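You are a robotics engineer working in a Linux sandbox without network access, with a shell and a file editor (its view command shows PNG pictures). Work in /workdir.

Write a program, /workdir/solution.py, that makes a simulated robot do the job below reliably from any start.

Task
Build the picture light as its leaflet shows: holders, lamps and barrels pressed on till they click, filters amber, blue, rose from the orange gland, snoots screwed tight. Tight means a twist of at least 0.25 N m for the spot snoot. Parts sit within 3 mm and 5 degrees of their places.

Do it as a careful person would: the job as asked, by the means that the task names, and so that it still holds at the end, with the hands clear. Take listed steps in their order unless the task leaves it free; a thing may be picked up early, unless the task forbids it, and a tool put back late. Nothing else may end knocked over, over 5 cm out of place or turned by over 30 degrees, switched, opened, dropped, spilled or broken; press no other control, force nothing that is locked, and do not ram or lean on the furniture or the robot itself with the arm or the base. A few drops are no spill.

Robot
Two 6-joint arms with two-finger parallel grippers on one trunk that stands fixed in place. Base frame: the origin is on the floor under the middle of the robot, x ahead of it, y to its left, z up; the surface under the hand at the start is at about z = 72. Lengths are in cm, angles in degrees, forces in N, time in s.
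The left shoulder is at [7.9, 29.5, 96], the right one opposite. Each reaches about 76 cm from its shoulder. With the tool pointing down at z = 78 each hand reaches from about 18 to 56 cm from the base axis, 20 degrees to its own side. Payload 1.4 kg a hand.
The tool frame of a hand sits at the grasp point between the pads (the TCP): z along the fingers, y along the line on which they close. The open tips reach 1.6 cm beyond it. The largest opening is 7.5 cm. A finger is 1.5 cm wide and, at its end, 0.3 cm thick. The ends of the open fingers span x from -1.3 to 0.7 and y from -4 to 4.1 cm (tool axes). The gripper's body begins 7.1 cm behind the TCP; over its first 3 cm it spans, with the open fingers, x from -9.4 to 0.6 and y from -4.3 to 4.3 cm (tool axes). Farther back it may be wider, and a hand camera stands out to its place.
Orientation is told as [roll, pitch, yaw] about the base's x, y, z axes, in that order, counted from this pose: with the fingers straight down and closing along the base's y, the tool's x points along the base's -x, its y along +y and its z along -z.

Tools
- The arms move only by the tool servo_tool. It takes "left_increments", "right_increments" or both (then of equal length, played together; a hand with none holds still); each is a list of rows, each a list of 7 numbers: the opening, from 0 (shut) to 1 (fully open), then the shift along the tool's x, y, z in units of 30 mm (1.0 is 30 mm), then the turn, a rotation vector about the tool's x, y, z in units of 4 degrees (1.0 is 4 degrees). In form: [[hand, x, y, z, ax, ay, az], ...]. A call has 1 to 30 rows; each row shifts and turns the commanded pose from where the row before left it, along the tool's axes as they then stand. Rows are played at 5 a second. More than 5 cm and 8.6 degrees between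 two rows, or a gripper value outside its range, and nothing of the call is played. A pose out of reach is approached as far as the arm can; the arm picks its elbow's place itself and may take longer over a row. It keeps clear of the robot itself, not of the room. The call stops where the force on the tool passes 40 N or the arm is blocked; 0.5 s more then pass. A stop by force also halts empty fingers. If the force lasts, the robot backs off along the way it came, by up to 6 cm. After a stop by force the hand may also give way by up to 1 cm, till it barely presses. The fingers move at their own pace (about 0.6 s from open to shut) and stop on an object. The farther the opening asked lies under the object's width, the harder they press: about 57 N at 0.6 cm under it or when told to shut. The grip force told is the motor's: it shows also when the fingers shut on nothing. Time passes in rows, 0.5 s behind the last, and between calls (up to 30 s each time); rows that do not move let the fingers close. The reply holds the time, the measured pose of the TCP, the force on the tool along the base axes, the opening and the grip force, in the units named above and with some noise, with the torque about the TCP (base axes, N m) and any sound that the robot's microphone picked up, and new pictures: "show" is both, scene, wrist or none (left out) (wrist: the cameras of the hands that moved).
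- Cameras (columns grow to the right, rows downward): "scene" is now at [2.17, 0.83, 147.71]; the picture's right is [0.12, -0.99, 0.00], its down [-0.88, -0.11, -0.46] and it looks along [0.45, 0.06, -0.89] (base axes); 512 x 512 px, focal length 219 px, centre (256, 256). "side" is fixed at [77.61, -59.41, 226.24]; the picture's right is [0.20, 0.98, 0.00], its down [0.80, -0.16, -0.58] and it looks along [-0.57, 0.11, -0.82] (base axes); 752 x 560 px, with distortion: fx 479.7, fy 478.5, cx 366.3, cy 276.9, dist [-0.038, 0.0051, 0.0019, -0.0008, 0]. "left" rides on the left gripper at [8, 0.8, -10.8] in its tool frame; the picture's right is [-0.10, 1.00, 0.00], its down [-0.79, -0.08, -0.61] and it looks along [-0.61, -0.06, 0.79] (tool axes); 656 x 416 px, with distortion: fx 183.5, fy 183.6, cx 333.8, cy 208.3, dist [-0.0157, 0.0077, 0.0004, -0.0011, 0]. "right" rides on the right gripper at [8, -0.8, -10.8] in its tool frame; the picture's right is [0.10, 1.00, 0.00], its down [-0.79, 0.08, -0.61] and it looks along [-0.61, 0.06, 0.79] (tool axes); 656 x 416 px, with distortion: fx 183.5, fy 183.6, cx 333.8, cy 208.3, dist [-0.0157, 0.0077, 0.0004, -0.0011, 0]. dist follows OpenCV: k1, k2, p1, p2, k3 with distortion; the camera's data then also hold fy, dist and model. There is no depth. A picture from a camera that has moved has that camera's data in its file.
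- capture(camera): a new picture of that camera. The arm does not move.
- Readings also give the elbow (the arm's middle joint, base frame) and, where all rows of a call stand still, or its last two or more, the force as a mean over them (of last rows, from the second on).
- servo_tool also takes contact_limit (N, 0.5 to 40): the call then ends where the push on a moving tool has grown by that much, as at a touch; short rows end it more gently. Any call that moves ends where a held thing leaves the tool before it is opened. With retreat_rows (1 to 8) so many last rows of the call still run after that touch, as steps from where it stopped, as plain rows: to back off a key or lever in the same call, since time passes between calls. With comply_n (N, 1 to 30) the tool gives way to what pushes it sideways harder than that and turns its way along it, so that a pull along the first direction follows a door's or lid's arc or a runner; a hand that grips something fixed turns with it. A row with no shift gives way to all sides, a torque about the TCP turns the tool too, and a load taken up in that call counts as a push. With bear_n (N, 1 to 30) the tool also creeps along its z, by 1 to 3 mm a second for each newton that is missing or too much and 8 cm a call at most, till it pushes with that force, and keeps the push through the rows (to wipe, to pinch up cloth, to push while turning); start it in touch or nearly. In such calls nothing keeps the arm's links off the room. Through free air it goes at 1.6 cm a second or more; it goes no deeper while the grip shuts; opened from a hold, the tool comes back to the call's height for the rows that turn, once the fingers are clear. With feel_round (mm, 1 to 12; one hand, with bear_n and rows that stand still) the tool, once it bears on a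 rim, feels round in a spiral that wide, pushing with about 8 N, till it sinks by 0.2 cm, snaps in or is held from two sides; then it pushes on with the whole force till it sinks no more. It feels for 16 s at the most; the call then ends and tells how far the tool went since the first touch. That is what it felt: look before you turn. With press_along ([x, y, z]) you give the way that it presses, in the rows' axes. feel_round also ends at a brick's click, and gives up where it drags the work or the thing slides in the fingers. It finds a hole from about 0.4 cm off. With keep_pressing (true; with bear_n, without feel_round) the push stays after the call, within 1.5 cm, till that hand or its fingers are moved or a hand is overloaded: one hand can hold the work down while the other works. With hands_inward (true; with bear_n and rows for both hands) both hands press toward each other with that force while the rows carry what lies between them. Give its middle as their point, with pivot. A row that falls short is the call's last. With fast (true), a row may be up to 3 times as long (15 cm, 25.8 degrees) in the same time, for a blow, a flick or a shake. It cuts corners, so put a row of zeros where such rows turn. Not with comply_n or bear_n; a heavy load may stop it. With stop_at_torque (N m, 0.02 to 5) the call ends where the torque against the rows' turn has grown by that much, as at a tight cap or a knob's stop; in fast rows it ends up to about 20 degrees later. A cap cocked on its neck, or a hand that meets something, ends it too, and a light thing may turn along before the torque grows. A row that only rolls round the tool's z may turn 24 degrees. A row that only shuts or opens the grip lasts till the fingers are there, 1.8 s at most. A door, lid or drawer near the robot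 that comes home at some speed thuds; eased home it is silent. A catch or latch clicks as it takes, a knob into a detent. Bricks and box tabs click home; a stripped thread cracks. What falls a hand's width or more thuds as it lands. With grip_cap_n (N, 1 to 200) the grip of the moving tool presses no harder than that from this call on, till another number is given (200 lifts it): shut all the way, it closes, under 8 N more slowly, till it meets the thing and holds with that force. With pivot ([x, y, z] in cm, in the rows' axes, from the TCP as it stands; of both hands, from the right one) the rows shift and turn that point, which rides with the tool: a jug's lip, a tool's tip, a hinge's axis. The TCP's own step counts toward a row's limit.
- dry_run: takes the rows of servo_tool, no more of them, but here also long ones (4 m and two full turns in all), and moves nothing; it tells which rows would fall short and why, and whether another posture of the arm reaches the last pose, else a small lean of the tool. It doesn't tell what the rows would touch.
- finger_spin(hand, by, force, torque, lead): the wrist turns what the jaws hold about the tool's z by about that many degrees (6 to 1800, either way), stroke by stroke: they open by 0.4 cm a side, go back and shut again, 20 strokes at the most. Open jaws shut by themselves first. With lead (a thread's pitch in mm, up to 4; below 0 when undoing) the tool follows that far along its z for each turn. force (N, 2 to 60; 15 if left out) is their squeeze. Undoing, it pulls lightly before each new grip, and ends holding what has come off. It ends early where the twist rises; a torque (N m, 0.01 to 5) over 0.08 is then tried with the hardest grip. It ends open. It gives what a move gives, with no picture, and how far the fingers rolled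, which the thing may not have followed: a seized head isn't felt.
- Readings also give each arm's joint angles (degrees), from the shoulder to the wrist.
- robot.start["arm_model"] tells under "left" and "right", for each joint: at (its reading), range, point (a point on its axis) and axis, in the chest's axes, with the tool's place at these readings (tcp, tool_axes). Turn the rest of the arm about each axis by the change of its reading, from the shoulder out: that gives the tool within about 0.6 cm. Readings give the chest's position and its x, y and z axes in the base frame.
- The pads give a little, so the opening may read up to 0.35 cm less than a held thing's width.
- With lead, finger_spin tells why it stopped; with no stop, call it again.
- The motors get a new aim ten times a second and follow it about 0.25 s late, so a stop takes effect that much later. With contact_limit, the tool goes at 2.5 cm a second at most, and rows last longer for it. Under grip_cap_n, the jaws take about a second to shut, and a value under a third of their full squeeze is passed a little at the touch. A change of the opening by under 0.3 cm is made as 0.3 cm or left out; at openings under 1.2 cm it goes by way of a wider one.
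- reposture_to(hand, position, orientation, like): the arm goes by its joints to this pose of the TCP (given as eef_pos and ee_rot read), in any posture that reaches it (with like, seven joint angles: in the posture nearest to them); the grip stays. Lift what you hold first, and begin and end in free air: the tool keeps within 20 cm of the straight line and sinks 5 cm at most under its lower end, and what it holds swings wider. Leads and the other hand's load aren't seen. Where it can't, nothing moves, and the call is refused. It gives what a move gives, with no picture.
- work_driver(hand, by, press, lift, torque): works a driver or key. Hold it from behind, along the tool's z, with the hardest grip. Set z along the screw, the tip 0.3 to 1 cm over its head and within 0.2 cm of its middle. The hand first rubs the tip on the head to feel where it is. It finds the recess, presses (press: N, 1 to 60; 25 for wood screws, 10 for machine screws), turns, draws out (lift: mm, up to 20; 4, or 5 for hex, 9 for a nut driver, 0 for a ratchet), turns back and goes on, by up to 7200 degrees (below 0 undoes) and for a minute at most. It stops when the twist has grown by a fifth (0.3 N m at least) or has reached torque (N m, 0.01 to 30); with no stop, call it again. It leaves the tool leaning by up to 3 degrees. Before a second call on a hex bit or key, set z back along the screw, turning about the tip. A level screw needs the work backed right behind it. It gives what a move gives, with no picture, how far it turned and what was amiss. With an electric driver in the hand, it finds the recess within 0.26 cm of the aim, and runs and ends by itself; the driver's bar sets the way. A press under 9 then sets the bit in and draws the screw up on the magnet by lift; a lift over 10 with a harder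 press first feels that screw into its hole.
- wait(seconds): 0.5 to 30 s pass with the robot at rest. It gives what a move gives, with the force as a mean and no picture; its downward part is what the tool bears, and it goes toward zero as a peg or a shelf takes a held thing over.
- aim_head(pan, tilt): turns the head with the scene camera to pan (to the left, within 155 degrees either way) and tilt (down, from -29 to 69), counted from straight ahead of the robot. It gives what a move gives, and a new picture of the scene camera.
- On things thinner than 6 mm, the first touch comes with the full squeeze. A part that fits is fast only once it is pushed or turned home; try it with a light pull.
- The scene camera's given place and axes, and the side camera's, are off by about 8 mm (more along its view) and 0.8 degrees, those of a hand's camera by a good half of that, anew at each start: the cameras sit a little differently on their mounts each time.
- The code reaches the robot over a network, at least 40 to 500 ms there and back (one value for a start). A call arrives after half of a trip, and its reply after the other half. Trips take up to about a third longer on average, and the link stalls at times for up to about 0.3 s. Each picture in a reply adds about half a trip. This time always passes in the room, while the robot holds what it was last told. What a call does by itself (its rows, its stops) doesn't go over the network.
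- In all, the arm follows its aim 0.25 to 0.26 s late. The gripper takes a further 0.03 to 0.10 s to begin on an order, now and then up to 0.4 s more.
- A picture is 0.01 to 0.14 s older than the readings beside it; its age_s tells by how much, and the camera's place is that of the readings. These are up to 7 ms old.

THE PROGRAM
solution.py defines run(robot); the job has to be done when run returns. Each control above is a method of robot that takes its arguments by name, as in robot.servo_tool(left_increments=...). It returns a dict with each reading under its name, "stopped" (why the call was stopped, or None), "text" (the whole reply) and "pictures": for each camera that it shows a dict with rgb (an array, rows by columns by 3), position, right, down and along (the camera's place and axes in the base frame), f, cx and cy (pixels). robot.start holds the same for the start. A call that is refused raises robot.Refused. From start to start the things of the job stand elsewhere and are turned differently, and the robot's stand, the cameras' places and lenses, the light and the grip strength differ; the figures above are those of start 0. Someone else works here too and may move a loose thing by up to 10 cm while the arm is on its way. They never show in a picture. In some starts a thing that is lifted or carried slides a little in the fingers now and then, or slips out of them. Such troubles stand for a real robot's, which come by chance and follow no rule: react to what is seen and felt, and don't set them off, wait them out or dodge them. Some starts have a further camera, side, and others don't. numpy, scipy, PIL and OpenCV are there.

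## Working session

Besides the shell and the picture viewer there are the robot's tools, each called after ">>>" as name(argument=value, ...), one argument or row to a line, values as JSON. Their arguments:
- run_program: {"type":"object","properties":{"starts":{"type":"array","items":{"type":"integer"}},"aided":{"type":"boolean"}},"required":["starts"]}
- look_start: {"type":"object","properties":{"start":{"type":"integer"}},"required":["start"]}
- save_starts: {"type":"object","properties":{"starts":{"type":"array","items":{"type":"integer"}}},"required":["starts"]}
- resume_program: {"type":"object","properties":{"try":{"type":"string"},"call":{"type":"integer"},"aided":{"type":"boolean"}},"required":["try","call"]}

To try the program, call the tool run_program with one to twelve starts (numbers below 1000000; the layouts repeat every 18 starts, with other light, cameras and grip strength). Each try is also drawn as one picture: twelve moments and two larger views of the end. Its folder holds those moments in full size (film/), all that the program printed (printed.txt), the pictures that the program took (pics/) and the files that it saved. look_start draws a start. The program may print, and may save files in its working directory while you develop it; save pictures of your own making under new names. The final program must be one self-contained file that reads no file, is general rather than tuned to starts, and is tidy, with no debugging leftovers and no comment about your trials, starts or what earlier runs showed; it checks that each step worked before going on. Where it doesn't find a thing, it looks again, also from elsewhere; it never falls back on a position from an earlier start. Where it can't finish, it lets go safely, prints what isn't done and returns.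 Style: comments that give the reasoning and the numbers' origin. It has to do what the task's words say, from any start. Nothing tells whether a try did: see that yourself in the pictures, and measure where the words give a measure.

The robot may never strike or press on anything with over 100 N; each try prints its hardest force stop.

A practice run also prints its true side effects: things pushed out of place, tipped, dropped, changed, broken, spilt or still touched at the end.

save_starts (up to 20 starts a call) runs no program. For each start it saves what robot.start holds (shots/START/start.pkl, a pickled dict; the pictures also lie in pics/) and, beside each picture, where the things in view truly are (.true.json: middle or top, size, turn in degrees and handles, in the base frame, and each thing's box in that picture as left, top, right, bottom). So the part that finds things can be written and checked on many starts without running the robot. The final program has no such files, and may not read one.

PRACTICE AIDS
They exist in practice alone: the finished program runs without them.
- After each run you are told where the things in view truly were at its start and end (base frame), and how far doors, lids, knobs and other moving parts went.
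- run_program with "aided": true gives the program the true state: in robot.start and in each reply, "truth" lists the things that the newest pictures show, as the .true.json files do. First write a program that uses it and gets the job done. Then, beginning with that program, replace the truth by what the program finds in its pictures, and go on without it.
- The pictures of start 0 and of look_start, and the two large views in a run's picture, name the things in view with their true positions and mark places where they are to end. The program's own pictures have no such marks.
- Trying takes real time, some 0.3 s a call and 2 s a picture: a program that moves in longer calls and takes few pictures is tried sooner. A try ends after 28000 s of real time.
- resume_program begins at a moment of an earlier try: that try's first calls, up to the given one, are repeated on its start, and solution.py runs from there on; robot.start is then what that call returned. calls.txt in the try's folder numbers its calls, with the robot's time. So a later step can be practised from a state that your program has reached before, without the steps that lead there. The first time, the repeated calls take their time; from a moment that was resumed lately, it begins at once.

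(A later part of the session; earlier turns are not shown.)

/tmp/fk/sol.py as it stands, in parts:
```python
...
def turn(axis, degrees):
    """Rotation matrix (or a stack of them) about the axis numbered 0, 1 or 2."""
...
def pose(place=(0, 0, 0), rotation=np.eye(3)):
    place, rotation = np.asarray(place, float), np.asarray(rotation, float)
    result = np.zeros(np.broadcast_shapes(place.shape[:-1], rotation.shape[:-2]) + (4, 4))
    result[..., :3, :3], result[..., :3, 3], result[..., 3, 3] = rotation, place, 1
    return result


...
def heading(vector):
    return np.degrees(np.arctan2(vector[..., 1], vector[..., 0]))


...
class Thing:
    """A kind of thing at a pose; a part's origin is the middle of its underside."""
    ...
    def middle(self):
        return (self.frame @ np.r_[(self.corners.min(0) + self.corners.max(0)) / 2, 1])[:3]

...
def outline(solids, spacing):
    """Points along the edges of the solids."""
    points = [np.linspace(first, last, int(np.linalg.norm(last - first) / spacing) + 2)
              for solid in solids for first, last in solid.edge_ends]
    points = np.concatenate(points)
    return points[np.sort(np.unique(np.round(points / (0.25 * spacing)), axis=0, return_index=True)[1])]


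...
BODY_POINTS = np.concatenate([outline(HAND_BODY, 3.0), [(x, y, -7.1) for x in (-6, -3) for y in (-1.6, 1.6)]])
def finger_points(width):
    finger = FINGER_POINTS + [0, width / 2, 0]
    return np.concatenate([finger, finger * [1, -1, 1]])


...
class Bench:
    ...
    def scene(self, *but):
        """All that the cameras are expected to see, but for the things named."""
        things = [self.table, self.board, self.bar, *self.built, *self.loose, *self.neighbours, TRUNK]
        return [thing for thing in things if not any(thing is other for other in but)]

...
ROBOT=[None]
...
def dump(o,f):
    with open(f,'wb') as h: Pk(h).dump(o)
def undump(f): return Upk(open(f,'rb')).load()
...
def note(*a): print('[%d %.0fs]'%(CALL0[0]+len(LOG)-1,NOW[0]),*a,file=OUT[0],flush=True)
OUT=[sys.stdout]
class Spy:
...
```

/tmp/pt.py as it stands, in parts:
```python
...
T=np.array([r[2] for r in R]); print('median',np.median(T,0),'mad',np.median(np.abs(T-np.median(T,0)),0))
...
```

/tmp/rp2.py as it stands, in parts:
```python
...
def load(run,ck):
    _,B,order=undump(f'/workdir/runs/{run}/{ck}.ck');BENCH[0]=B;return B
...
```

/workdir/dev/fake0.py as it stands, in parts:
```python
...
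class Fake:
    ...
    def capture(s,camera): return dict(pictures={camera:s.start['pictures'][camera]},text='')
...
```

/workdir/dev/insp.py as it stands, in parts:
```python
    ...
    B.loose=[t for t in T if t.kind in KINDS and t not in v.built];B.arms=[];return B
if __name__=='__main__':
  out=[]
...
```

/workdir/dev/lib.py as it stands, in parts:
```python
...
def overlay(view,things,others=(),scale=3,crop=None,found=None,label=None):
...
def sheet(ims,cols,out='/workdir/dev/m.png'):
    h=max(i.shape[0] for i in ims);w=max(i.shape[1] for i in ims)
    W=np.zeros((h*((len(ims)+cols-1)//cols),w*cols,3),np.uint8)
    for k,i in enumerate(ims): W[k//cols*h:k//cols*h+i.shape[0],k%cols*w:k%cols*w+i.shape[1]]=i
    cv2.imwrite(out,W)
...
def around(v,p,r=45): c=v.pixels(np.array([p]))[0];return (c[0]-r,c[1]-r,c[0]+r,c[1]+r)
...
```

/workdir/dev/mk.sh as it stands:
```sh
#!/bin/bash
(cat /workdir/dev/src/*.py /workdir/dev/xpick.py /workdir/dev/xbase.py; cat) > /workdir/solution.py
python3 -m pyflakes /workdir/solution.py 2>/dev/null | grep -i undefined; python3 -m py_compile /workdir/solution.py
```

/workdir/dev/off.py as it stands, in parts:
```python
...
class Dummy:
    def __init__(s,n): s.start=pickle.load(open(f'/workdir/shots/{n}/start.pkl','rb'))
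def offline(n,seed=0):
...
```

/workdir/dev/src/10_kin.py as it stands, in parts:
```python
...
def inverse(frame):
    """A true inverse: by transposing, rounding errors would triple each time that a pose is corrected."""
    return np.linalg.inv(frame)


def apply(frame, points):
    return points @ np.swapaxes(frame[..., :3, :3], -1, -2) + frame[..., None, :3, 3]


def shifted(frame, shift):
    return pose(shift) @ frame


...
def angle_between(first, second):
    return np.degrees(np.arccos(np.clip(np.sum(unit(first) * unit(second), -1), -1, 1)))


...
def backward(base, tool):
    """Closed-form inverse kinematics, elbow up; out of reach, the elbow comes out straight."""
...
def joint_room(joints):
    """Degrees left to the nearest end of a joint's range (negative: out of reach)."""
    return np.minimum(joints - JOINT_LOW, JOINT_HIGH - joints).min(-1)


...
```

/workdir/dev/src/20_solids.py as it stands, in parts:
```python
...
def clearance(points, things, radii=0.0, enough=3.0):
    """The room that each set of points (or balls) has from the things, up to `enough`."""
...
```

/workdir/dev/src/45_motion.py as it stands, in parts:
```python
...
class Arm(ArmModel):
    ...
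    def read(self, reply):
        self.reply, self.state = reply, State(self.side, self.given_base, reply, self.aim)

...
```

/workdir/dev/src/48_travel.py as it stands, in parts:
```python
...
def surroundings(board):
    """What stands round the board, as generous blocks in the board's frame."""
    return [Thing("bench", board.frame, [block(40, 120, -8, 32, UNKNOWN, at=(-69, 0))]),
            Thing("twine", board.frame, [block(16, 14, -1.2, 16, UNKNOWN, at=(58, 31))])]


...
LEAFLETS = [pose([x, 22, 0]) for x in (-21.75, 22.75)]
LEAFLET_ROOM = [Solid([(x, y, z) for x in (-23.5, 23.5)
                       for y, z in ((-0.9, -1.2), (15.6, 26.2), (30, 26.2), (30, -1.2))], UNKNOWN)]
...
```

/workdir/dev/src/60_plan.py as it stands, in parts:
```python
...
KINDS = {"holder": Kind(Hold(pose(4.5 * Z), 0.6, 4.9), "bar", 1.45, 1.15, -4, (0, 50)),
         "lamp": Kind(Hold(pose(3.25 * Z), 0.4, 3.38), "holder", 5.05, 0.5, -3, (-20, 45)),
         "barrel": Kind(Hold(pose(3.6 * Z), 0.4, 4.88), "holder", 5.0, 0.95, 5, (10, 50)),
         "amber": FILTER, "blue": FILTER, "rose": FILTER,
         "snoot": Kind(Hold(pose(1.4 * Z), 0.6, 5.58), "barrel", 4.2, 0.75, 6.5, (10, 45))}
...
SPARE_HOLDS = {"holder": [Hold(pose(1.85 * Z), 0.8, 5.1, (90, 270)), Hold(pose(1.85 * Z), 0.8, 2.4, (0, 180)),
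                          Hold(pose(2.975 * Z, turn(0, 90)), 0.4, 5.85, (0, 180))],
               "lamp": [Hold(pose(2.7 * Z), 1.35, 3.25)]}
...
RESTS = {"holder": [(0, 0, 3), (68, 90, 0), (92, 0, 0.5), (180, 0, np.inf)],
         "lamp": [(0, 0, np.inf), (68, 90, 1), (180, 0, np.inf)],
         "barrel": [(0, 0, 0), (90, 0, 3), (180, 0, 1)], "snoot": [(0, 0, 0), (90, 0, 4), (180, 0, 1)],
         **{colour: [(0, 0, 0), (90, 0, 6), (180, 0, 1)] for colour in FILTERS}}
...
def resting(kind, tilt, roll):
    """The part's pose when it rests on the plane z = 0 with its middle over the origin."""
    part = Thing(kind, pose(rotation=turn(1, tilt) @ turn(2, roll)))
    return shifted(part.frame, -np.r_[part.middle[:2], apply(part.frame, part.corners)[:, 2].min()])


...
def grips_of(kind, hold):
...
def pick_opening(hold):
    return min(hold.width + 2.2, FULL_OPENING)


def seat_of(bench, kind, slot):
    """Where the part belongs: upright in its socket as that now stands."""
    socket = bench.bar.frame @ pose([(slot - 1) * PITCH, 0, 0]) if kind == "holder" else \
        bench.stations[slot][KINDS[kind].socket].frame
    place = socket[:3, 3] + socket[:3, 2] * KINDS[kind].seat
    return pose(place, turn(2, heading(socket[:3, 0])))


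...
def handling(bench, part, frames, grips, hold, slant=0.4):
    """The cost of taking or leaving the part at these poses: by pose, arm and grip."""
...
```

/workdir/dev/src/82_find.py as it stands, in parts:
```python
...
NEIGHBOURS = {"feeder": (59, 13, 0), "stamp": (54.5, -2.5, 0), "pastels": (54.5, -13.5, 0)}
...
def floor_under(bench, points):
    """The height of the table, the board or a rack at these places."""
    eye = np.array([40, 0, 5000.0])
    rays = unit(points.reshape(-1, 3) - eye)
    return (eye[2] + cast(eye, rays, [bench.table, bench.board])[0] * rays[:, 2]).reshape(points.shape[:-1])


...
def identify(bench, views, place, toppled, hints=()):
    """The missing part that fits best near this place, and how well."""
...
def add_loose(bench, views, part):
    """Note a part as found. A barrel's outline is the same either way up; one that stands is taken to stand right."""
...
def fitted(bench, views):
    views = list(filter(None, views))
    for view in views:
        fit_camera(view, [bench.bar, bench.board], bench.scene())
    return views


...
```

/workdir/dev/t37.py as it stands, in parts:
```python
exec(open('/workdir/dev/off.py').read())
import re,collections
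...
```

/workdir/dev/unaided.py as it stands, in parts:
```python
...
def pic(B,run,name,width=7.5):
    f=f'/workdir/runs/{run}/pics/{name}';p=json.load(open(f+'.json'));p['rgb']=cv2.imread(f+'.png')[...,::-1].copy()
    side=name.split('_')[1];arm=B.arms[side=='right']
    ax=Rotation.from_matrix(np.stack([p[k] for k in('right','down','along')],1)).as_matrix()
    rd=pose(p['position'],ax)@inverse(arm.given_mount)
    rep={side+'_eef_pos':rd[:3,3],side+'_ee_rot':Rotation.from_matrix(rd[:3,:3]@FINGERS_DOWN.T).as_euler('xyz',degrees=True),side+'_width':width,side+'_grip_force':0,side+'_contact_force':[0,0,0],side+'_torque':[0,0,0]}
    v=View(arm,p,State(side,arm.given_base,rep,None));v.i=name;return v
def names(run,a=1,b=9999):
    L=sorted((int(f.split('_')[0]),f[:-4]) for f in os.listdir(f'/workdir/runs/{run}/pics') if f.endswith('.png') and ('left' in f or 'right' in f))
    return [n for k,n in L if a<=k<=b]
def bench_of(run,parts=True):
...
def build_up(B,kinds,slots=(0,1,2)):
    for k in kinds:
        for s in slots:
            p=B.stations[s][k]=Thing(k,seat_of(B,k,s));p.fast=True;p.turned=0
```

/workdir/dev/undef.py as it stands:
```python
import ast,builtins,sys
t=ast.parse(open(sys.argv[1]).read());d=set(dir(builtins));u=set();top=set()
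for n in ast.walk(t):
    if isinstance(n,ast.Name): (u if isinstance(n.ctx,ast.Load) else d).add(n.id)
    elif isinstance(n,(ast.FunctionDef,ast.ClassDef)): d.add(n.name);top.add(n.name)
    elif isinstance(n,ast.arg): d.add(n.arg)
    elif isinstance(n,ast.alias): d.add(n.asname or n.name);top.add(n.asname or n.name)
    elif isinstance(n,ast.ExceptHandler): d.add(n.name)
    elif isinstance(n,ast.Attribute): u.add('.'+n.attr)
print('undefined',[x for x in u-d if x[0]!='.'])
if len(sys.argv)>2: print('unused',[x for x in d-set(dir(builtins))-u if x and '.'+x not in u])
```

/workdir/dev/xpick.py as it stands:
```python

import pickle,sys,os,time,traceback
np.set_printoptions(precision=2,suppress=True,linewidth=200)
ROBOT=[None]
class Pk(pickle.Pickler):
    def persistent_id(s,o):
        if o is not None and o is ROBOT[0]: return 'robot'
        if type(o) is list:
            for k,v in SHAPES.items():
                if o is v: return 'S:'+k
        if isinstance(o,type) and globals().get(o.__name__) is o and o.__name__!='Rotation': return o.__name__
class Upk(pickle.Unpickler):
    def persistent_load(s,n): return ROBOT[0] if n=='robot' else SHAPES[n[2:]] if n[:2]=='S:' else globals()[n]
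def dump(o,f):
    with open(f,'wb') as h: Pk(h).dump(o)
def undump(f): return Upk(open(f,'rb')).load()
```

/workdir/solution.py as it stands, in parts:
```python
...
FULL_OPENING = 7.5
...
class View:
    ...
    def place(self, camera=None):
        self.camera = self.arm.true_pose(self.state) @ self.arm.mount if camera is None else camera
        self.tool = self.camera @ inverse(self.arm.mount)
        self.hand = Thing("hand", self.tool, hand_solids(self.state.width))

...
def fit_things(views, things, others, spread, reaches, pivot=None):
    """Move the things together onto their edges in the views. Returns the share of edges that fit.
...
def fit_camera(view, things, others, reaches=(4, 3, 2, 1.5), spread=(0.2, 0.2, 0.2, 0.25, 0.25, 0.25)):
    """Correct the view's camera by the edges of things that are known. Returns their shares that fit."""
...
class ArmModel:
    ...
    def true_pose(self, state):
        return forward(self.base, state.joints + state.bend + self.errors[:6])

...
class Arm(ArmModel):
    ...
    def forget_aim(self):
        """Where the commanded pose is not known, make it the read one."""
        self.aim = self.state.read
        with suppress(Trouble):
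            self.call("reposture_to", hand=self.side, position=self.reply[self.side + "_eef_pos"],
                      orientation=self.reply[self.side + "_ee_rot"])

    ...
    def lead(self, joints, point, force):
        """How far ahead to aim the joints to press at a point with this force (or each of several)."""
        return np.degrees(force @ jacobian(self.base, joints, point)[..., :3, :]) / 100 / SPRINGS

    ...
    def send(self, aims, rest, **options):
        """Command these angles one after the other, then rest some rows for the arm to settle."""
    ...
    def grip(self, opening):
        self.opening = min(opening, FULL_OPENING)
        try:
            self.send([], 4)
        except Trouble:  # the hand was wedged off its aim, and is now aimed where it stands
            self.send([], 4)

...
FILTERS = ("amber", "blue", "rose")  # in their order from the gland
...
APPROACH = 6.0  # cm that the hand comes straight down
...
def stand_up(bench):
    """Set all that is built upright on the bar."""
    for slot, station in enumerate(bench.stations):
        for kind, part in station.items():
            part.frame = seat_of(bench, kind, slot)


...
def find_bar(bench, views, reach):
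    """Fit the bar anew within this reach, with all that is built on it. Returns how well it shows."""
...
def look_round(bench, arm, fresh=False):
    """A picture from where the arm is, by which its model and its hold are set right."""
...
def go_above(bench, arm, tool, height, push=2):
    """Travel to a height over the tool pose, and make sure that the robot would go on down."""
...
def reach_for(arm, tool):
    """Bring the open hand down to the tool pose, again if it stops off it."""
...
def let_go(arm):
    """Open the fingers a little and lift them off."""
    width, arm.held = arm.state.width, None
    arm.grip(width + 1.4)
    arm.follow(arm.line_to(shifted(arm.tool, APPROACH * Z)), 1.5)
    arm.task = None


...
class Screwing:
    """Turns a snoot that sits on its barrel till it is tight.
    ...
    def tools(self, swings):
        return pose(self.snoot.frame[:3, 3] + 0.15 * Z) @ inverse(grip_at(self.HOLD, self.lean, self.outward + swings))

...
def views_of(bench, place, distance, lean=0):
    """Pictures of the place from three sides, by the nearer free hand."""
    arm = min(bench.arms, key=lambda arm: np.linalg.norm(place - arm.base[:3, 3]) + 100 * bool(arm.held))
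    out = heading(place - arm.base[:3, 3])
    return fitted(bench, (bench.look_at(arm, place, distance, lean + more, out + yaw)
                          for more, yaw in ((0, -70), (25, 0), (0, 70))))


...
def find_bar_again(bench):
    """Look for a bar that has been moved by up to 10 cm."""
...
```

```bash
cd /workdir; cat > dev/t62.py <<'E'
exec(open('/workdir/dev/unaided.py').read())
run='049_start151';B=bench_of(run);note=print
B.loose=[p for p in B.loose if p.kind not in('holder',)];build_up(B,['holder'],(1,2))
V=fitted(B,[pic(B,run,k,2.5) for k in names(run,230,250)])
s,p=identify(B,V,np.array([65.8,-37.7,72.]),True);print(s,p.kind,p.middle,p.frame[:3,2])
add_loose(B,V,p);p=B.loose[-1];dump(B,'/workdir/runs/'+run+'/off2.ck')
arm=B.arms[1]
for hold in [KINDS['holder'].hold,*SPARE_HOLDS['holder']]:
    g=grips_of('holder',hold);T=p.frame@inverse(g);ok=(np.abs(T[:,2,1])<.4)&(T[:,2,2]<-.45);T=T[ok]
    for t in T:
        J=backward(arm.base,np.array([shifted(t,u*Z) for u in (0,1.5,7)]));r=joint_room(J)
        if r[0]>-5:
            f=apply(t,finger_points(pick_opening(hold)));b=apply(t,BODY_POINTS)
            print(hold.width,'tilt',round(angle_between(t[:3,2],-Z)),'slant',t[2,1].round(2),'room',r.round(),{o.kind+str(i):round(min(clearance(f,[o]),clearance(b,[o])-.3),1) for i,o in enumerate([*B.scene(p),*B.around]) if min(clearance(f,[o]),clearance(b,[o])-.3)<.6})
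E
python3 dev/t62.py | cut -c1-200 | head -60; cat dev/src/10_kin.py | sed -n 75,148p; sed -n 60,137p dev/src/20_solids.py
```

```text
0.6370393038316345 holder [ 66.06 -37.66  73.79] [ 0.5  -0.78  0.38]
4.9 tilt 34 slant 0.33 room [19. 18. 14.] {'table0': np.float64(-0.2), 'feeder16': np.float64(-1.7), 'leaflet23': np.float64(-0.0)}
4.9 tilt 39 slant 0.17 room [17. 17. 13.] {'table0': np.float64(0.3), 'feeder16': np.float64(-0.6), 'leaflet23': np.float64(-0.4)}
4.9 tilt 42 slant 0.33 room [33. 33. 31.] {'table0': np.float64(-0.2), 'feeder16': np.float64(-1.1), 'leaflet23': np.float64(0.1)}
4.9 tilt 47 slant 0.01 room [10. 10.  6.] {'board1': np.float64(-0.8), 'leaflet23': np.float64(-0.8)}
4.9 tilt 48 slant 0.17 room [30. 30. 28.] {'table0': np.float64(0.3), 'board1': np.float64(-0.9), 'feeder16': np.float64(0.1), 'leaflet23': np.float64(-0.5)}
4.9 tilt 51 slant 0.33 room [43. 43. 42.] {'table0': np.float64(-0.3), 'board1': np.float64(-0.6), 'feeder16': np.float64(-0.5), 'leaflet23': np.float64(-0.1)}
4.9 tilt 58 slant 0.17 room [32. 32. 32.] {'table0': np.float64(-1.4), 'board1': np.float64(-0.8), 'leaflet23': np.float64(-0.6)}
4.9 tilt 60 slant 0.33 room [40. 40. 40.] {'table0': np.float64(-1.8), 'board1': np.float64(-0.9), 'feeder16': np.float64(0.0), 'leaflet23': np.float64(-0.2)}
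5.1 tilt 37 slant 0.01 room [ 1.  0. -8.] {'table0': np.float64(0.1), 'leaflet23': np.float64(-0.1)}
5.1 tilt 47 slant 0.01 room [19. 19. 16.] {'table0': np.float64(0.0), 'board1': np.float64(-0.6), 'leaflet23': np.float64(-0.1)}
5.1 tilt 57 slant 0.01 room [23. 23. 23.] {'table0': np.float64(-1.9), 'board1': np.float64(-0.7), 'leaflet23': np.float64(-0.1)}
5.85 tilt 27 slant -0.38 room [ -3.  -4. -16.] {'table0': np.float64(-1.1), 'board1': np.float64(0.1)}
5.85 tilt 33 slant -0.38 room [23. 23. 19.] {'table0': np.float64(-1.2), 'board1': np.float64(0.5), 'feeder16': np.float64(0.3)}
5.85 tilt 41 slant -0.38 room [37. 37. 35.] {'table0': np.float64(-1.2), 'feeder16': np.float64(0.2)}
5.85 tilt 50 slant -0.38 room [47. 47. 46.] {'table0': np.float64(-1.2), 'feeder16': np.float64(-0.3), 'stamp17': np.float64(0.4)}
5.85 tilt 59 slant -0.38 room [45. 45. 45.] {'table0': np.float64(-1.8), 'feeder16': np.float64(-0.8), 'stamp17': np.float64(0.4)}
    return np.degrees(np.arctan2(vector[..., 1], vector[..., 0]))


def angle_between(first, second):
    return np.degrees(np.arccos(np.clip(np.sum(unit(first) * unit(second), -1), -1, 1)))


# The links, read from robot.start["arm_model"] with the upper arm upright and the
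# fingers down. Joints are counted alike on both arms: swing, shoulder, elbow, wrist
# pitch, wrist tilt, roll; the three pitch joints as the robot reads them.
LINKS = np.array([[0, 0, 0], [2, 0, 0], [0, 0, 26.4], [24.5, 0, 6], [0, 0, -7.4], [0, 0, 0]])
JOINT_AXES = (2, 1, 1, 1, 0, 2)
JOINT_ZERO = np.array([0, 0, 90, 90, 0, 0])
TOOL_IN_WRIST = np.array([-4.4, 0, -16.63])
# The joints' ranges less 5 degrees for the errors of the readings. The elbow stays 22
# degrees short of straight, where the robot's own solver begins to cut poses short.
JOINT_LOW = np.array([-100, -30, 36, -83, -70, -112])
JOINT_HIGH = np.array([100, 110, 168, 83, 70, 112])


def joint_frames(base, joints):
    """The frames of the six joints and of the tool; joints may be a stack."""
    frame, frames = base, []
    for k, (link, axis) in enumerate(zip(LINKS, JOINT_AXES)):
        frame = frame @ pose(link, turn(axis, joints[..., k] - JOINT_ZERO[k]))
        frames.append(frame)
    return frames + [frame @ pose(TOOL_IN_WRIST, FINGERS_DOWN)]


def forward(base, joints):
    return joint_frames(base, np.asarray(joints, float))[-1]


def backward(base, tool):
    """Closed-form inverse kinematics, elbow up; out of reach, the elbow comes out straight."""
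    tool = inverse(base) @ tool
    wrist_axes = tool[..., :3, :3] @ FINGERS_DOWN
    wrist = tool[..., :3, 3] - wrist_axes @ TOOL_IN_WRIST
    swing = heading(wrist)
    local = turn(2, -swing) @ wrist_axes
    pitch = np.arctan2(local[..., 0, 2], local[..., 2, 2])
    tilt = -np.arcsin(np.clip(local[..., 1, 2], -1, 1))
    roll = np.arctan2(local[..., 1, 0], local[..., 1, 1])
    out = np.hypot(wrist[..., 0], wrist[..., 1]) - LINKS[1, 0] - LINKS[4, 2] * np.sin(pitch)
    up = wrist[..., 2] - LINKS[4, 2] * np.cos(pitch)
    upper, fore = LINKS[2, 2], np.linalg.norm(LINKS[3])
    bend = np.arccos(np.clip((out**2 + up**2 - upper**2 - fore**2) / (2 * upper * fore), -1, 1))
    shoulder = np.arctan2(out, up) - np.arctan2(fore * np.sin(bend), upper + fore * np.cos(bend))
    elbow = bend + np.arctan2(LINKS[3, 2], LINKS[3, 0])
    rest = np.degrees([shoulder, elbow, np.pi + pitch - shoulder - elbow, tilt, roll])
    return np.stack([swing, *rest], -1)


def joint_room(joints):
    """Degrees left to the nearest end of a joint's range (negative: out of reach)."""
    return np.minimum(joints - JOINT_LOW, JOINT_HIGH - joints).min(-1)


def jacobian(base, joints, point):
    """Shift of a point on the hand (cm) and turn of the hand (degrees) per joint degree."""
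    frames = joint_frames(base, joints)
    axes = np.stack([frame[..., :3, axis] for frame, axis in zip(frames, JOINT_AXES)], -1)
    levers = np.stack([point - frame[..., :3, 3] for frame in frames[:6]], -1)
    return np.concatenate([np.radians(np.cross(axes, levers, axis=-2)), axes], -2)


def with_elbow(base, joints, elbow):
    """Joints that keep the TCP's place with this elbow angle: the hand's lean makes up for it."""
    place, joints = forward(base, joints)[:3, 3], np.r_[joints[:2], elbow, joints[3:]]
    for _ in range(3):
        reached = forward(base, joints)[:3, 3]
        joints[[1, 3]] += np.linalg.lstsq(jacobian(base, joints, reached)[:3, [1, 3]], place - reached, rcond=None)[0]
    return joints



def block(length, width, low, high, side, top=None, holes=(), at=(0, 0)):
    corners = [(at[0] + x * length / 2, at[1] + y * width / 2, z)
               for x in (-1, 1) for y in (-1, 1) for z in (low, high)]
    return Solid(corners, side, top, holes)


def drum(rings, side, top=None, holes=(), sides=24):
    """A solid of revolution through rings of (diameter, height)."""
    angles = np.arange(sides) * 2 * np.pi / sides
    # The polygon's sides and corners lie equally far inside and outside the circle.
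    scale = 1 / (1 + np.cos(np.pi / sides))
    corners = [(diameter * scale * np.cos(a), diameter * scale * np.sin(a), z)
               for diameter, z in rings for a in angles]
    return Solid(corners, side, top, holes)


def cylinder(diameter, low, high, side, top=None, holes=()):
    return drum([(diameter, low), (diameter, high)], side, top, holes)


class Thing:
    """A kind of thing at a pose; a part's origin is the middle of its underside."""

    def __init__(self, kind, frame, solids=None):
        self.kind, self.frame = kind, frame
        self.solids = SHAPES[kind] if solids is None else solids
        self.corners = np.concatenate([solid.corners for solid in self.solids])

    def at(self, frame):
        return Thing(self.kind, frame, self.solids)

    @property
    def middle(self):
        return (self.frame @ np.r_[(self.corners.min(0) + self.corners.max(0)) / 2, 1])[:3]

    def distance(self, points):
        local = (points - self.frame[:3, 3]) @ self.frame[:3, :3]
        return np.min([solid.distance(local) for solid in self.solids], 0)


def clearance(points, things, radii=0.0, enough=3.0):
    """The room that each set of points (or balls) has from the things, up to `enough`."""
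    flat, radii = points.reshape(-1, 3), np.broadcast_to(radii, points.shape[:-1]).ravel()
    room = np.full(len(flat), float(enough))
    span = enough + radii.max(initial=0)
    low, high = flat.min(0, initial=np.inf) - span, flat.max(0, initial=-np.inf) + span
    for thing in things:
        corners = apply(thing.frame, thing.corners)
        if np.any(corners.min(0) > high) or np.any(corners.max(0) < low):
            continue
        outside = np.maximum(corners.min(0) - flat, flat - corners.max(0)).max(1)
        near = np.flatnonzero(outside - radii < room)
        if len(near):
            distance = np.maximum(thing.distance(flat[near]), outside[near])
            room[near] = np.minimum(room[near], distance - radii[near])
    return room.reshape(points.shape[:-1]).min(-1)


def cast(eye, rays, things):
    """Distance, paint and number of the thing that each unit ray meets first."""
    depth = np.full(len(rays), np.inf)
    paint, owner = np.full(len(rays), UNKNOWN), np.full(len(rays), -1)
    for number, thing in enumerate(things):
        axes = thing.frame[:3, :3]
        own_eye, own_rays = (eye - thing.frame[:3, 3]) @ axes, rays @ axes
        for solid in thing.solids:
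            towards = solid.middle - own_eye
            aimed = np.flatnonzero(towards @ towards - np.maximum(own_rays @ towards, 0)**2
                                   < solid.radius**2)
            if len(aimed):
                near, colour = solid.hit(own_eye, own_rays[aimed])
                closer = near < depth[aimed]
                chosen = aimed[closer]
                depth[chosen], paint[chosen], owner[chosen] = near[closer], colour[closer], number
    return depth, paint, owner
```

```bash
cd /workdir; cat > dev/t63.py <<'E'
exec(open('/workdir/dev/off.py').read())
def full(n):
    B=offline(n);B.around=[*surroundings(B.board),*(Thing('leaflet',B.board.frame@p,LEAFLET_ROOM) for p in LEAFLETS)]
    B.neighbours=[Thing(k,B.board.frame@pose(p)) for k,p in NEIGHBOURS.items()];return B
def drops(n,count,rng,kinds=('holder',)):
    B=full(n);out=[]
    for p0 in [p for p in B.loose if p.kind in kinds]:
        for _ in range(count*5):
            if sum(o[0] is p0 for o in out)>=count: break
            at=p0.middle+np.r_[rng.normal(0,3,2),0];tilt,roll,_=RESTS[p0.kind][rng.choice({'holder':[1,1,2],'lamp':[1,1,2]}.get(p0.kind,[0,1,2]))]
            p=Thing(p0.kind,shifted(pose(rotation=turn(2,rng.uniform(0,360)))@resting(p0.kind,tilt,roll),np.r_[at[:2],floor_under(B,at)]))
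            pts=apply(p.frame,outline(p.solids,.5));real=[Thing('leaflet',B.board.frame@q) for q in LEAFLETS]
            if clearance(pts,B.scene(p0)+real)>-.02: out.append((p0,p))
    return B,out
if __name__=='__main__':
  rng=np.random.default_rng(int(sys.argv[1]));bad=[];tot={}
  for n in range(int(sys.argv[1]),18,2):
    if not os.path.exists(f'/workdir/shots/{n}/start.pkl'): continue
    B,D=drops(n,4,rng,('holder','lamp','barrel','snoot'));all_=B.loose
    for p0,p in D:
        B.loose=[q for q in all_ if q is not p0 and list(KINDS).index(q.kind)>=list(KINDS).index(p.kind)]+[p]
        c=min(handling(B,p,p.frame[None],grips_of(p.kind,h),h).min() for h in [KINDS[p.kind].hold,*SPARE_HOLDS.get(p.kind,[])])
        t=tot.setdefault(p.kind,[0,0]);t[0]+=1;t[1]+=c==np.inf
        if c==np.inf: bad.append((n,all_.index(p0),p.kind,p.frame))
  print(tot);pickle.dump(bad,open('/workdir/dev/bad%s.pkl'%sys.argv[1],'wb'))
E
ls shots | sort -n | tr '\n' ' '; time (python3 dev/t63.py 0 & python3 dev/t63.py 1; wait)
```

```text
0 1 2 3 4 5 6 7 8 9 10 11 12 13 14 15 16 17 18 19 21 27 36 37 39 45 144 147 150 151 155 {'holder': [108, np.int64(4)], 'lamp': [108, np.int64(5)], 'barrel': [108, np.int64(2)], 'snoot': [108, np.int64(4)]}
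{'holder': [108, np.int64(5)], 'lamp': [108, np.int64(9)], 'barrel': [108, np.int64(4)], 'snoot': [108, np.int64(6)]}
real	5m29.979s
user	10m47.276s
sys	0m6.027s
```

```bash
cd /workdir; cat > dev/t64.py <<'E'
exec(open('/workdir/dev/t63.py').read().split("if __name__")[0])
def cases():
    for n,k,kind,fr in pickle.load(open('/workdir/dev/bad0.pkl','rb'))+pickle.load(open('/workdir/dev/bad1.pkl','rb')):
        B=full(n);p0=B.loose[k];p=Thing(kind,fr)
        B.loose=[q for q in B.loose if q is not p0 and list(KINDS).index(q.kind)>=list(KINDS).index(p.kind)]+[p]
        for kk in list(KINDS)[:list(KINDS).index(kind)]:
            for s in range(3): B.stations[s][kk]=Thing(kk,seat_of(B,kk,s))
        yield n,B,p
if __name__=='__main__':
  for n,B,p in cases():
    loc=apply(inverse(B.board.frame),p.middle[None])[0];pts=apply(p.frame,p.corners)
    print(n,p.kind,p.middle.round(0),'board',loc[:2].round(0),'tilt',int(angle_between(p.frame[:3,2],Z)),'dir',int(heading(p.frame[:3,2])),{o.kind:round(float(clearance(pts,[o])),1) for o in B.scene(p,B.table,B.board)+B.around if clearance(pts,[o])<2.5})
E
python3 dev/t64.py
```

```text
0 snoot [18. 40. 75.] board [-35. -14.] tilt 0 dir 0 {}
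0 holder [42. -8. 75.] board [13.  9.] tilt 68 dir -97 {'bar': 0.5}
0 lamp [21. 12. 75.] board [ -7. -11.] tilt 68 dir 88 {}
2 lamp [66. -2. 74.] board [-1. 19.] tilt 180 dir -60 {'leaflet': 0.7}
2 barrel [ 65. -30.  75.] board [27. 19.] tilt 90 dir 103 {'leaflet': 0.5}
4 lamp [52.  7. 75.] board [-2.  9.] tilt 68 dir -90 {'bar': 1.3}
6 barrel [ 45. -23.  76.] board [22. -6.] tilt 90 dir 27 {'barrel': 0.7}
8 holder [ 18. -12.  75.] board [ 22. -16.] tilt 68 dir -124 {'trunk': 1.2}
8 lamp [15. 22. 73.] board [-12. -19.] tilt 68 dir 137 {}
8 lamp [13. 24. 73.] board [-14. -21.] tilt 68 dir 17 {}
8 barrel [ 43. -39.  75.] board [49.  9.] tilt 90 dir 174 {'feeder': 1.3}
8 snoot [41. 58. 74.] board [-48.   7.] tilt 0 dir 0 {'bench': -1.9}
8 barrel [42.  2. 76.] board [8. 8.] tilt 180 dir 173 {'bar': 0.1, 'holder': 1.6, 'barrel': 1.4}
10 snoot [18. 42. 75.] board [-35. -19.] tilt 90 dir -121 {'trunk': 1.6}
10 lamp [16. 39. 73.] board [-32. -21.] tilt 68 dir 171 {}
10 lamp [18. 36. 74.] board [-29. -19.] tilt 180 dir -12 {}
10 snoot [41. 45. 76.] board [-38.   3.] tilt 90 dir -148 {'snoot': 0.1}
10 holder [ 49. -21.  75.] board [28. 12.] tilt 68 dir 152 {'barrel': 1.6}
14 lamp [60. 37. 73.] board [-37.  18.] tilt 68 dir -88 {'leaflet': 2.0}
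14 lamp [52. 46. 73.] board [-46.  10.] tilt 68 dir 159 {'bench': 1.0}
14 snoot [41. 46. 75.] board [-46.  -1.] tilt 90 dir -31 {'bench': -0.5}
14 snoot [41. 46. 74.] board [-46.  -1.] tilt 0 dir 0 {'bench': -0.3}
16 holder [ 49. -11.  75.] board [16. 11.] tilt 68 dir -8 {'bar': 1.8, 'barrel': 0.4}
16 holder [ 63. -39.  75.] board [44. 26.] tilt 92 dir 17 {'leaflet': -3.9}
1 lamp [20. 20. 73.] board [-14. -23.] tilt 68 dir 88 {}
3 lamp [35.  9. 75.] board [ -9. -13.] tilt 68 dir -164 {'barrel': 0.5}
3 snoot [49. 42. 75.] board [-42.   0.] tilt 90 dir -157 {}
5 snoot [42. 46. 74.] board [-47.  -2.] tilt 0 dir 0 {'bench': -0.6}
7 lamp [45.  1. 75.] board [ 4. -4.] tilt 68 dir -70 {'bar': 0.2, 'holder': 2.3}
7 holder [ 66. -42.  74.] board [47. 18.] tilt 68 dir 81 {'leaflet': 1.1}
7 holder [ 70. -40.  74.] board [45. 21.] tilt 68 dir -41 {'twine': 1.7, 'leaflet': -1.7}
7 holder [ 67. -43.  75.] board [48. 18.] tilt 92 dir -133 {'feeder': 1.4, 'leaflet': 0.7}
9 holder [ 48. -16.  75.] board [17. -4.] tilt 68 dir -52 {'bar': 0.4, 'amber': 2.3}
9 lamp [70.  7. 73.] board [-7. 17.] tilt 68 dir 85 {'leaflet': 2.4}
9 barrel [68.  4. 76.] board [-3. 16.] tilt 90 dir 170 {}
9 snoot [72. 25. 74.] board [-25.  19.] tilt 180 dir -47 {'leaflet': 0.1}
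13 barrel [ 20. -23.  76.] board [ 19. -15.] tilt 90 dir 101 {'trunk': 2.0}
15 lamp [29.  5. 75.] board [-8. -4.] tilt 68 dir 58 {'bar': 0.6}
15 snoot [45. 42. 74.] board [-45.  10.] tilt 0 dir 0 {'bench': 0.9}
```

```bash
cd /workdir; cat > dev/x150.py <<'E'
def stack_truth(rep,at):
    return ' '.join('%s%s t%s'%(t['name'][-6:],t['centre'],t.get('tilt')) for t in rep.get('truth',[]) if t['name']=='ceiling bar' or (t['name'] in('lamp holder','spot snoot') and np.hypot(*(np.array(t['centre'][:2])-at[:2]))<4))
def lean_of_stack(bench,slot,views):
    stand_up(bench);stack=list(bench.stations[slot].values());up=stack[-1].middle
    q=fit_things(views,stack,bench.scene(),(0.05,0.05,0.04,3,3,1.5),(8,6,4,3,2,1.5),stack[0].frame@pose(0.6*Z))
    note('LEAN',slot,round(q,2),stack[-1].middle-up,round(angle_between(stack[-1].frame[:3,2],Z),1),stack_truth(views[-1].arm.reply,up))
    return stack[-1].middle-up
def setup(robot):
    B=undump('/workdir/runs/049_start150/off.ck');BENCH[0]=B
    for a in B.arms: a.robot=robot;a.read(robot.start)
    for a in B.arms: a.forget_aim()
    B.loose=[]
    for k in KINDS:
        for s in ([FILTERS.index(k)] if k in FILTERS else range(3)):
            p=B.stations[s][k]=Thing(k,seat_of(B,k,s));p.fast=True;p.turned=0
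    find_bar_again(B);return B
def main(robot,B,S):
    for slot in (2,1,0):
        off=lean_of_stack(B,slot,views_of(B,B.stations[slot]['snoot'].middle,17,lean=25))
    frame=B.stations[0]['snoot'].frame.copy()
    sc=Screwing(B,0);arm=sc.arm;arm.opening=FULL_OPENING;mid=(sc.first+sc.last)/2
    go_above(B,arm,sc.tools(mid),APPROACH);look_round(B,arm);reach_for(arm,sc.tools(mid))
    note('hand off',(arm.tool-sc.tools(mid))[:3,3]);c=B.stations[0]['snoot'].middle
    def look(tag): note(tag,(arm.tool-sc.tools(mid))[:3,3],arm.state.force,stack_truth(arm.robot.capture(camera=arm.side),c))
    arm.grip(0);look('gripped')
    anchor=arm.state.joints;J=arm.joints
    def push(F,tag): arm.send(anchor+np.outer(np.linspace(.5,1,3),arm.lead(J,c,np.array(F,float))),3);look(tag)
    push([0,0,-12],'down12');push([0,0,-25],'down25');push([0,0,-2],'unload')
    arm.grip(FULL_OPENING);look('open');arm.grip(0);look('gripped');anchor=arm.state.joints
    for F in ([3,0,-4],[6,0,-4],[9,0,-4],[0,0,-2]): push(F,'side %s'%F)
    arm.grip(FULL_OPENING);look('open');arm.grip(0);look('gripped');anchor=arm.state.joints
    for F in ([-3,0,-4],[-6,0,-4],[-9,0,-4],[0,0,-2]): push(F,'side %s'%F)
    let_go(arm);lean_of_stack(B,0,views_of(B,c,17,lean=25))
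_Bench0=Bench
def run(robot):
    OUT[0]=open('out.txt','w');robot=ROBOT[0]=Spy(robot)
    try: main(robot,setup(robot),None)
    except Exception: traceback.print_exc(file=OUT[0])
    OUT[0].flush()
E
cat dev/xdo.py dev/x150.py | dev/mk.sh; python3 dev/undef.py solution.py
```

```text
undefined []
```

>>> resume_program(
  try="049_start150",
  call=1673,
  aided=true,
)

```text
start 150: the program ran to its end; ended at 3601 s after 53 calls; force stops 0; side effects: light snoot0 is still touched; picture: runs/051_start150/film.png
truly, at the start (base frame, cm): ceiling bar middle [52.4, 0.2, 74.5], turned -90.0 degrees; amber filter middle [61.6, 0.6, 73.9], turned 171.0 degrees; blue filter middle [38.5, 10.0, 73.9], turned -108.0 degrees; rose filter middle [39.2, 29.7, 73.9], turned 13.0 degrees; lamp holder middle [40.3, -35.1, 76.3], turned -90.0 degrees; spot lamp middle [45.3, 19.2, 75.0], turned -11.0 degrees; spot barrel middle [40.4, -22.0, 75.7], turned 150.0 degrees; spot snoot middle [40.4, 40.2, 74.8], turned 71.0 degrees; lamp holder middle [49.4, -44.1, 73.9], turned -172.0 degrees; spot lamp middle [40.5, -0.7, 75.0], turned 15.0 degrees; spot barrel middle [49.9, -26.2, 75.7], turned -90.0 degrees; spot snoot middle [50.0, 33.8, 75.0], turned 180.0 degrees; lamp holder middle [65.5, -42.7, 74.3], turned -131.0 degrees; spot lamp middle [64.4, 18.2, 75.0], turned 33.0 degrees; spot barrel middle [37.4, -13.8, 75.7], turned 104.0 degrees; spot snoot middle [60.6, 36.0, 75.0], turned -140.0 degrees
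truly, at the end (base frame, cm): ceiling bar middle [51.9, 0.5, 74.5], turned -90.0 degrees; amber filter middle [51.4, 10.8, 84.8], turned 5.0 degrees; blue filter middle [51.9, -0.4, 84.7], turned -120.0 degrees; lamp holder middle [52.0, -11.5, 77.6], turned -91.0 degrees; spot lamp middle [51.9, -0.4, 81.4], turned -94.0 degrees; spot barrel middle [51.9, -0.4, 82.1], turned -171.0 degrees; spot snoot middle [51.3, 10.8, 85.7], turned -17.0 degrees; lamp holder middle [51.9, -0.4, 77.6], turned -91.0 degrees; spot lamp middle [52.0, -11.5, 81.4], turned 88.0 degrees; spot barrel middle [52.0, -11.5, 82.1], turned -83.0 degrees; spot snoot middle [52.0, -11.5, 85.6], turned 116.0 degrees; lamp holder middle [51.8, 10.6, 77.7], turned -90.0 degrees; spot lamp middle [51.6, 10.7, 81.5], turned 89.0 degrees; spot barrel middle [51.5, 10.7, 82.2], turned 42.0 degrees; spot snoot middle [51.9, -0.4, 85.6], turned 179.0 degrees; lamp board middle [50.4, -0.6, 73.2], turned -90.0 degrees
```

```bash
cd /workdir; ls -la --time-style=full-iso runs/051_start150 | head; ls -d runs/05*; cat runs/051_start150/out.txt | cut -c1-260
```

```text
total 1492
drwxr-xr-x   4 agent agent    4096 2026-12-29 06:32:12.948098897 +0000 .
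drwxr-xr-x 167 agent agent    4096 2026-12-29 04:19:01.523716856 +0000 ..
-rw-r--r--   1 agent agent   40140 1970-01-01 00:00:00.000000000 +0000 calls.txt
drwxr-xr-x   2 agent agent    4096 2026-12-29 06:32:12.936098896 +0000 film
-rw-r--r--   1 agent agent 1308288 1970-01-01 00:00:00.000000000 +0000 film.png
-rw-r--r--   1 agent agent    2019 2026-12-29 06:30:32.200094080 +0000 out.txt
drwxr-xr-x   2 agent agent    4096 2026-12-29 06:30:18.623014771 +0000 pics
-rw-r--r--   1 agent agent       0 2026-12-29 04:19:02.004283882 +0000 printed.txt
-rw-r--r--   1 agent agent  154249 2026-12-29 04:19:01.527560302 +0000 solution.py
runs/051_start150
[11 3517s] bar again 0.5 [-0.    0.02]
[20 3548s] LEAN 2 0.73 [-0.09 -0.06 -0.04] 0.9 ng bar[51.9, 0.5, 74.5] t0 holder[52.0, -11.5, 77.6] t0  snoot[52.0, -11.5, 85.6] t0
[29 3561s] LEAN 1 0.6 [ 0.03 -0.   -0.01] 0.1 ng bar[51.9, 0.5, 74.5] t0 holder[51.9, -0.4, 77.6] t0  snoot[51.9, -0.4, 85.6] t0
[40 3579s] LEAN 0 0.5 [-1.    0.57 -0.09] 5.8 ng bar[51.9, 0.5, 74.5] t0  snoot[51.3, 10.9, 85.7] t4 holder[51.8, 10.6, 77.7] t3
[40 3579s] sweep 3.9 left 40 60 -50
[44 3583s] round [0.1  0.92]
[45 3588s] reach [-0.3   0.23 -0.29] step [-0.02  1.73  0.   -0.66  0.01  0.01] lag [ 0.26  1.21  0.7  -1.16  0.52  0.25] lean [0.15 0.81 0.5 ]
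[46 3593s] reach [0.02 0.19 0.04] step [-0.01  1.29  0.   -0.51  0.01  0.01] lag [-0.1   1.35 -0.11 -0.71 -0.06 -0.19] lean [ 0.25 -0.33 -0.21]
[46 3593s] hand off [0.02 0.19 0.04]
[48 3594s] gripped [0.07 0.26 0.04] [-1.82  0.68  2.32] ng bar[51.9, 0.5, 74.5] t0  snoot[51.3, 10.8, 85.7] t3 holder[51.8, 10.6, 77.7] t3
[50 3597s] down12 [-0.15  0.23 -0.12] [ 0.72 -0.09 10.96] ng bar[51.9, 0.5, 74.5] t0  snoot[51.3, 10.8, 85.7] t3 holder[51.8, 10.6, 77.7] t3
[51 3600s]   | servo_tool stopped in row 8 (left hand): the arm was blocked; the commanded pose is now the measured one
Traceback (most recent call last):
  File "solution.py", line 2940, in run
    try: main(robot,setup(robot),None)
         ~~~~^^^^^^^^^^^^^^^^^^^^^^^^^
  File "solution.py", line 2931, in main
    push([0,0,-12],'down12');push([0,0,-25],'down25');push([0,0,-2],'unload')
                             ~~~~^^^^^^^^^^^^^^^^^^^^
  File "solution.py", line 2930, in push
    def push(F,tag): arm.send(anchor+np.outer(np.linspace(.5,1,3),arm.lead(J,c,np.array(F,float))),3);look(tag)
                     ~~~~~~~~^^^^^^^^^^^^^^^^^^^^^^^^^^^^^^^^^^^^^^^^^^^^^^^^^^^^^^^^^^^^^^^^^^^^^^^^
  File "solution.py", line 815, in send
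    raise Trouble(reply["stopped"] or "a pose was out of reach")
<run_path>.Trouble: stopped in row 8 (left hand): the arm was blocked; the commanded pose is now the measured one
```

```bash
cd /workdir; cp dev/old/final_v1.py solution.py; ls runs/051_start150/pics | grep png | sort -n | tail -16 | tr '\n' ' '; cat > dev/t65.py <<'E'
exec(open('/workdir/dev/unaided.py').read())
B=undump('/workdir/runs/049_start150/off.ck');B.loose=[];note=print
for k in KINDS:
    for s in ([FILTERS.index(k)] if k in FILTERS else range(3)): B.stations[s][k]=Thing(k,seat_of(B,k,s))
run='051_start150';N=names(run)[-15:];print(N)
V=[pic(B,run,k,7.0) for k in N];print(B.bar.frame[:3,3],find_bar(B,fitted(B,V[:3]),2),B.bar.frame[:3,3])
ims=[]
for slot,W in ((2,V[3:6]),(1,V[6:9]),(0,V[9:12])):
    stand_up(B)
    for v in W: v.place();print(v.i,fit_camera(v,[B.bar,B.board],B.scene()).round(2),(v.eye-(v.arm.true_pose(v.state)@v.arm.mount)[:3,3]).round(2))
    stack=list(B.stations[slot].values());up=stack[-1].middle
    q=fit_things(W,stack,B.scene(),(0.05,0.05,0.04,3,3,1.5),(8,6,4,3,2,1.5),stack[0].frame@pose(0.6*Z));print(slot,q,stack[-1].middle-up)
    if slot!=1: ims+=[overlay(v,[B.bar,*stack],B.scene(),2,around(v,stack[2].middle-2*Z,105)) for v in W]
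sheet(ims,3)
E
python3 dev/t65.py
```

```text
1754_right.png 1757_right.png 1760_right.png 1764_right.png 1767_right.png 1770_right.png 1773_right.png 1776_right.png 1779_right.png 1784_left.png 1787_left.png 1790_left.png 1794_left.png 1798_left.png 1800_left.png ['1754_right', '1757_right', '1760_right', '1764_right', '1767_right', '1770_right', '1773_right', '1776_right', '1779_right', '1784_left', '1787_left', '1790_left', '1794_left', '1798_left', '1800_left']
[52.42 -2.86 73.2 ] 0.3901110470904243 [52.42 -2.84 73.2 ]
1764_right [0.19 0.89] [ 0.19 -0.09 -0.04]
1767_right [0.98 0.87] [ 0.32 -0.02  0.16]
1770_right [0.96 0.4 ] [ 0.16  0.04 -0.01]
2 0.6690647482014388 [-0.06 -0.1  -0.01]
1773_right [0.09 0.97] [ 0.14 -0.09 -0.15]
1776_right [0.99 0.74] [ 0.17 -0.    0.07]
1779_right [0.83 0.56] [ 0.27 -0.2   0.05]
1 0.5617367706919946 [ 0.05 -0.03 -0.02]
1784_left [0.24 1.  ] [ 0.01 -0.07 -0.14]
1787_left [0.14 0.86] [ 0.12 -0.08  0.15]
1790_left [0.41 0.91] [-0.22 -0.1   0.18]
0 0.48656716417910445 [-1.03  0.58 -0.13]
```

View /workdir/dev/m.png

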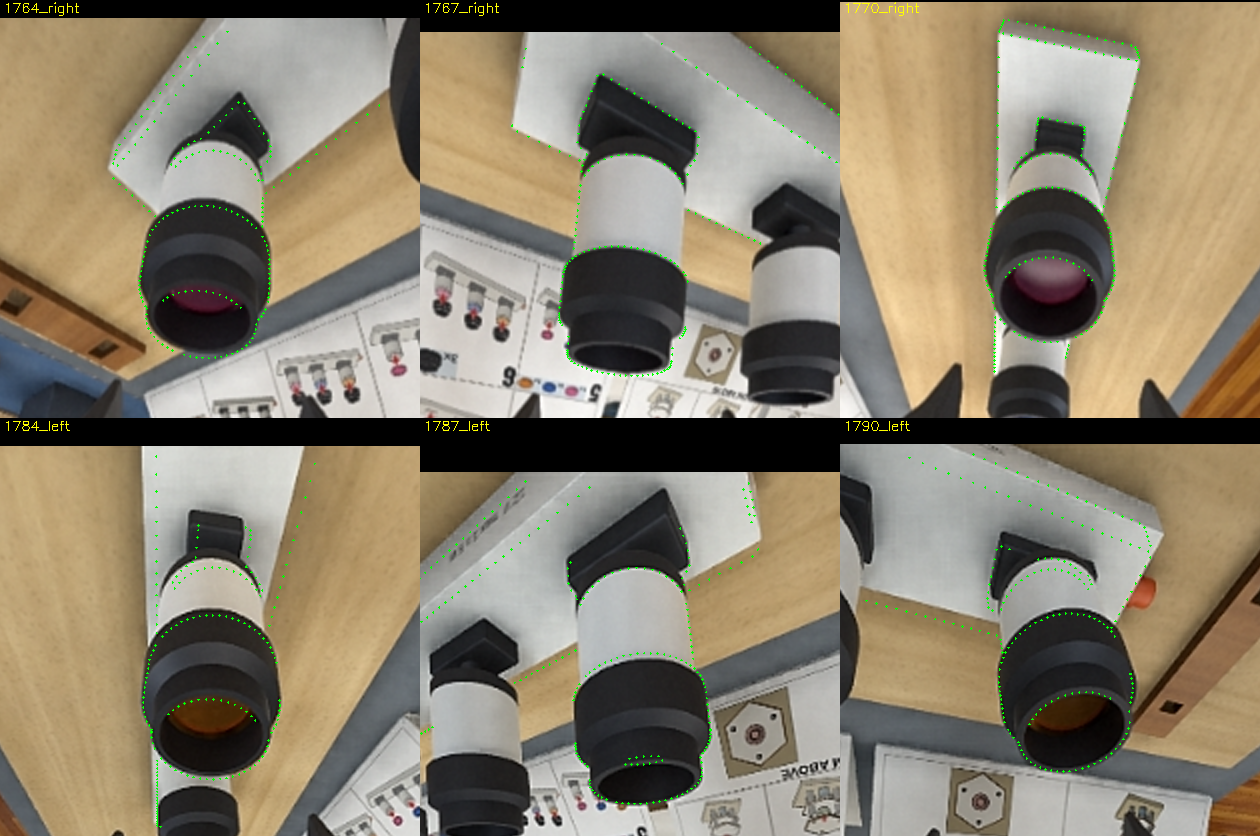

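```bash
cd /workdir; cat > dev/t66.py <<'E'
exec(open('/workdir/dev/unaided.py').read())
B=undump('/workdir/runs/049_start150/off.ck');B.loose=[];note=print
for k in KINDS:
    for s in ([FILTERS.index(k)] if k in FILTERS else range(3)): B.stations[s][k]=Thing(k,seat_of(B,k,s))
run='051_start150';N=names(run)[-15:];bar0=B.bar.frame
sets=[(s,[pic(B,run,k,7.0) for k in N[a:a+3]]) for s,a in ((2,3),(1,6),(0,9))]+[(0,[pic(B,'049_start150','%d_left'%k,7.0) for k in ks]) for ks in ((1534,1537,1540),(1701,1704,1707))]
for slot,W in sets:
    t=time.time();B.bar.frame=bar0;stand_up(B)
    for v in W: v.place();fit_camera(v,[B.board],B.scene())
    s=find_bar(B,W,1.5)
    sh=[fit_camera(v,[B.bar],B.scene())[0].round(2) for v in W]
    stack=list(B.stations[slot].values());up=stack[-1].middle
    q=fit_things(W,stack,B.scene(),(0.05,0.05,0.04,3,3,1.5),(8,6,4,3,2,1.5),stack[0].frame@pose(0.6*Z));print(slot,round(s,2),(B.bar.frame-bar0)[:2,3],np.array(sh),round(q,2),stack[-1].middle-up,round(time.time()-t,1))
E
python3 dev/t66.py
```

```text
2 0.38 [-0.37  0.05] [0.98 0.98 0.96] 0.88 [ 0.09 -0.06 -0.03] 1.2
1 0.35 [-0.41  0.21] [0.98 0.99 1.  ] 0.92 [ 0.06 -0.04 -0.02] 1.2
0 0.34 [-0.48  0.22] [0.8  0.98 0.99] 0.7 [-0.49  0.35  0.07] 1.2
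0 0.31 [-0.2  0.1] [0.93 0.98 1.  ] 0.54 [-0.4   0.03  0.07] 1.2
0 0.3 [-0.34  0.19] [0.98 1.   1.  ] 0.69 [0.12 0.79 0.12] 1.2
```

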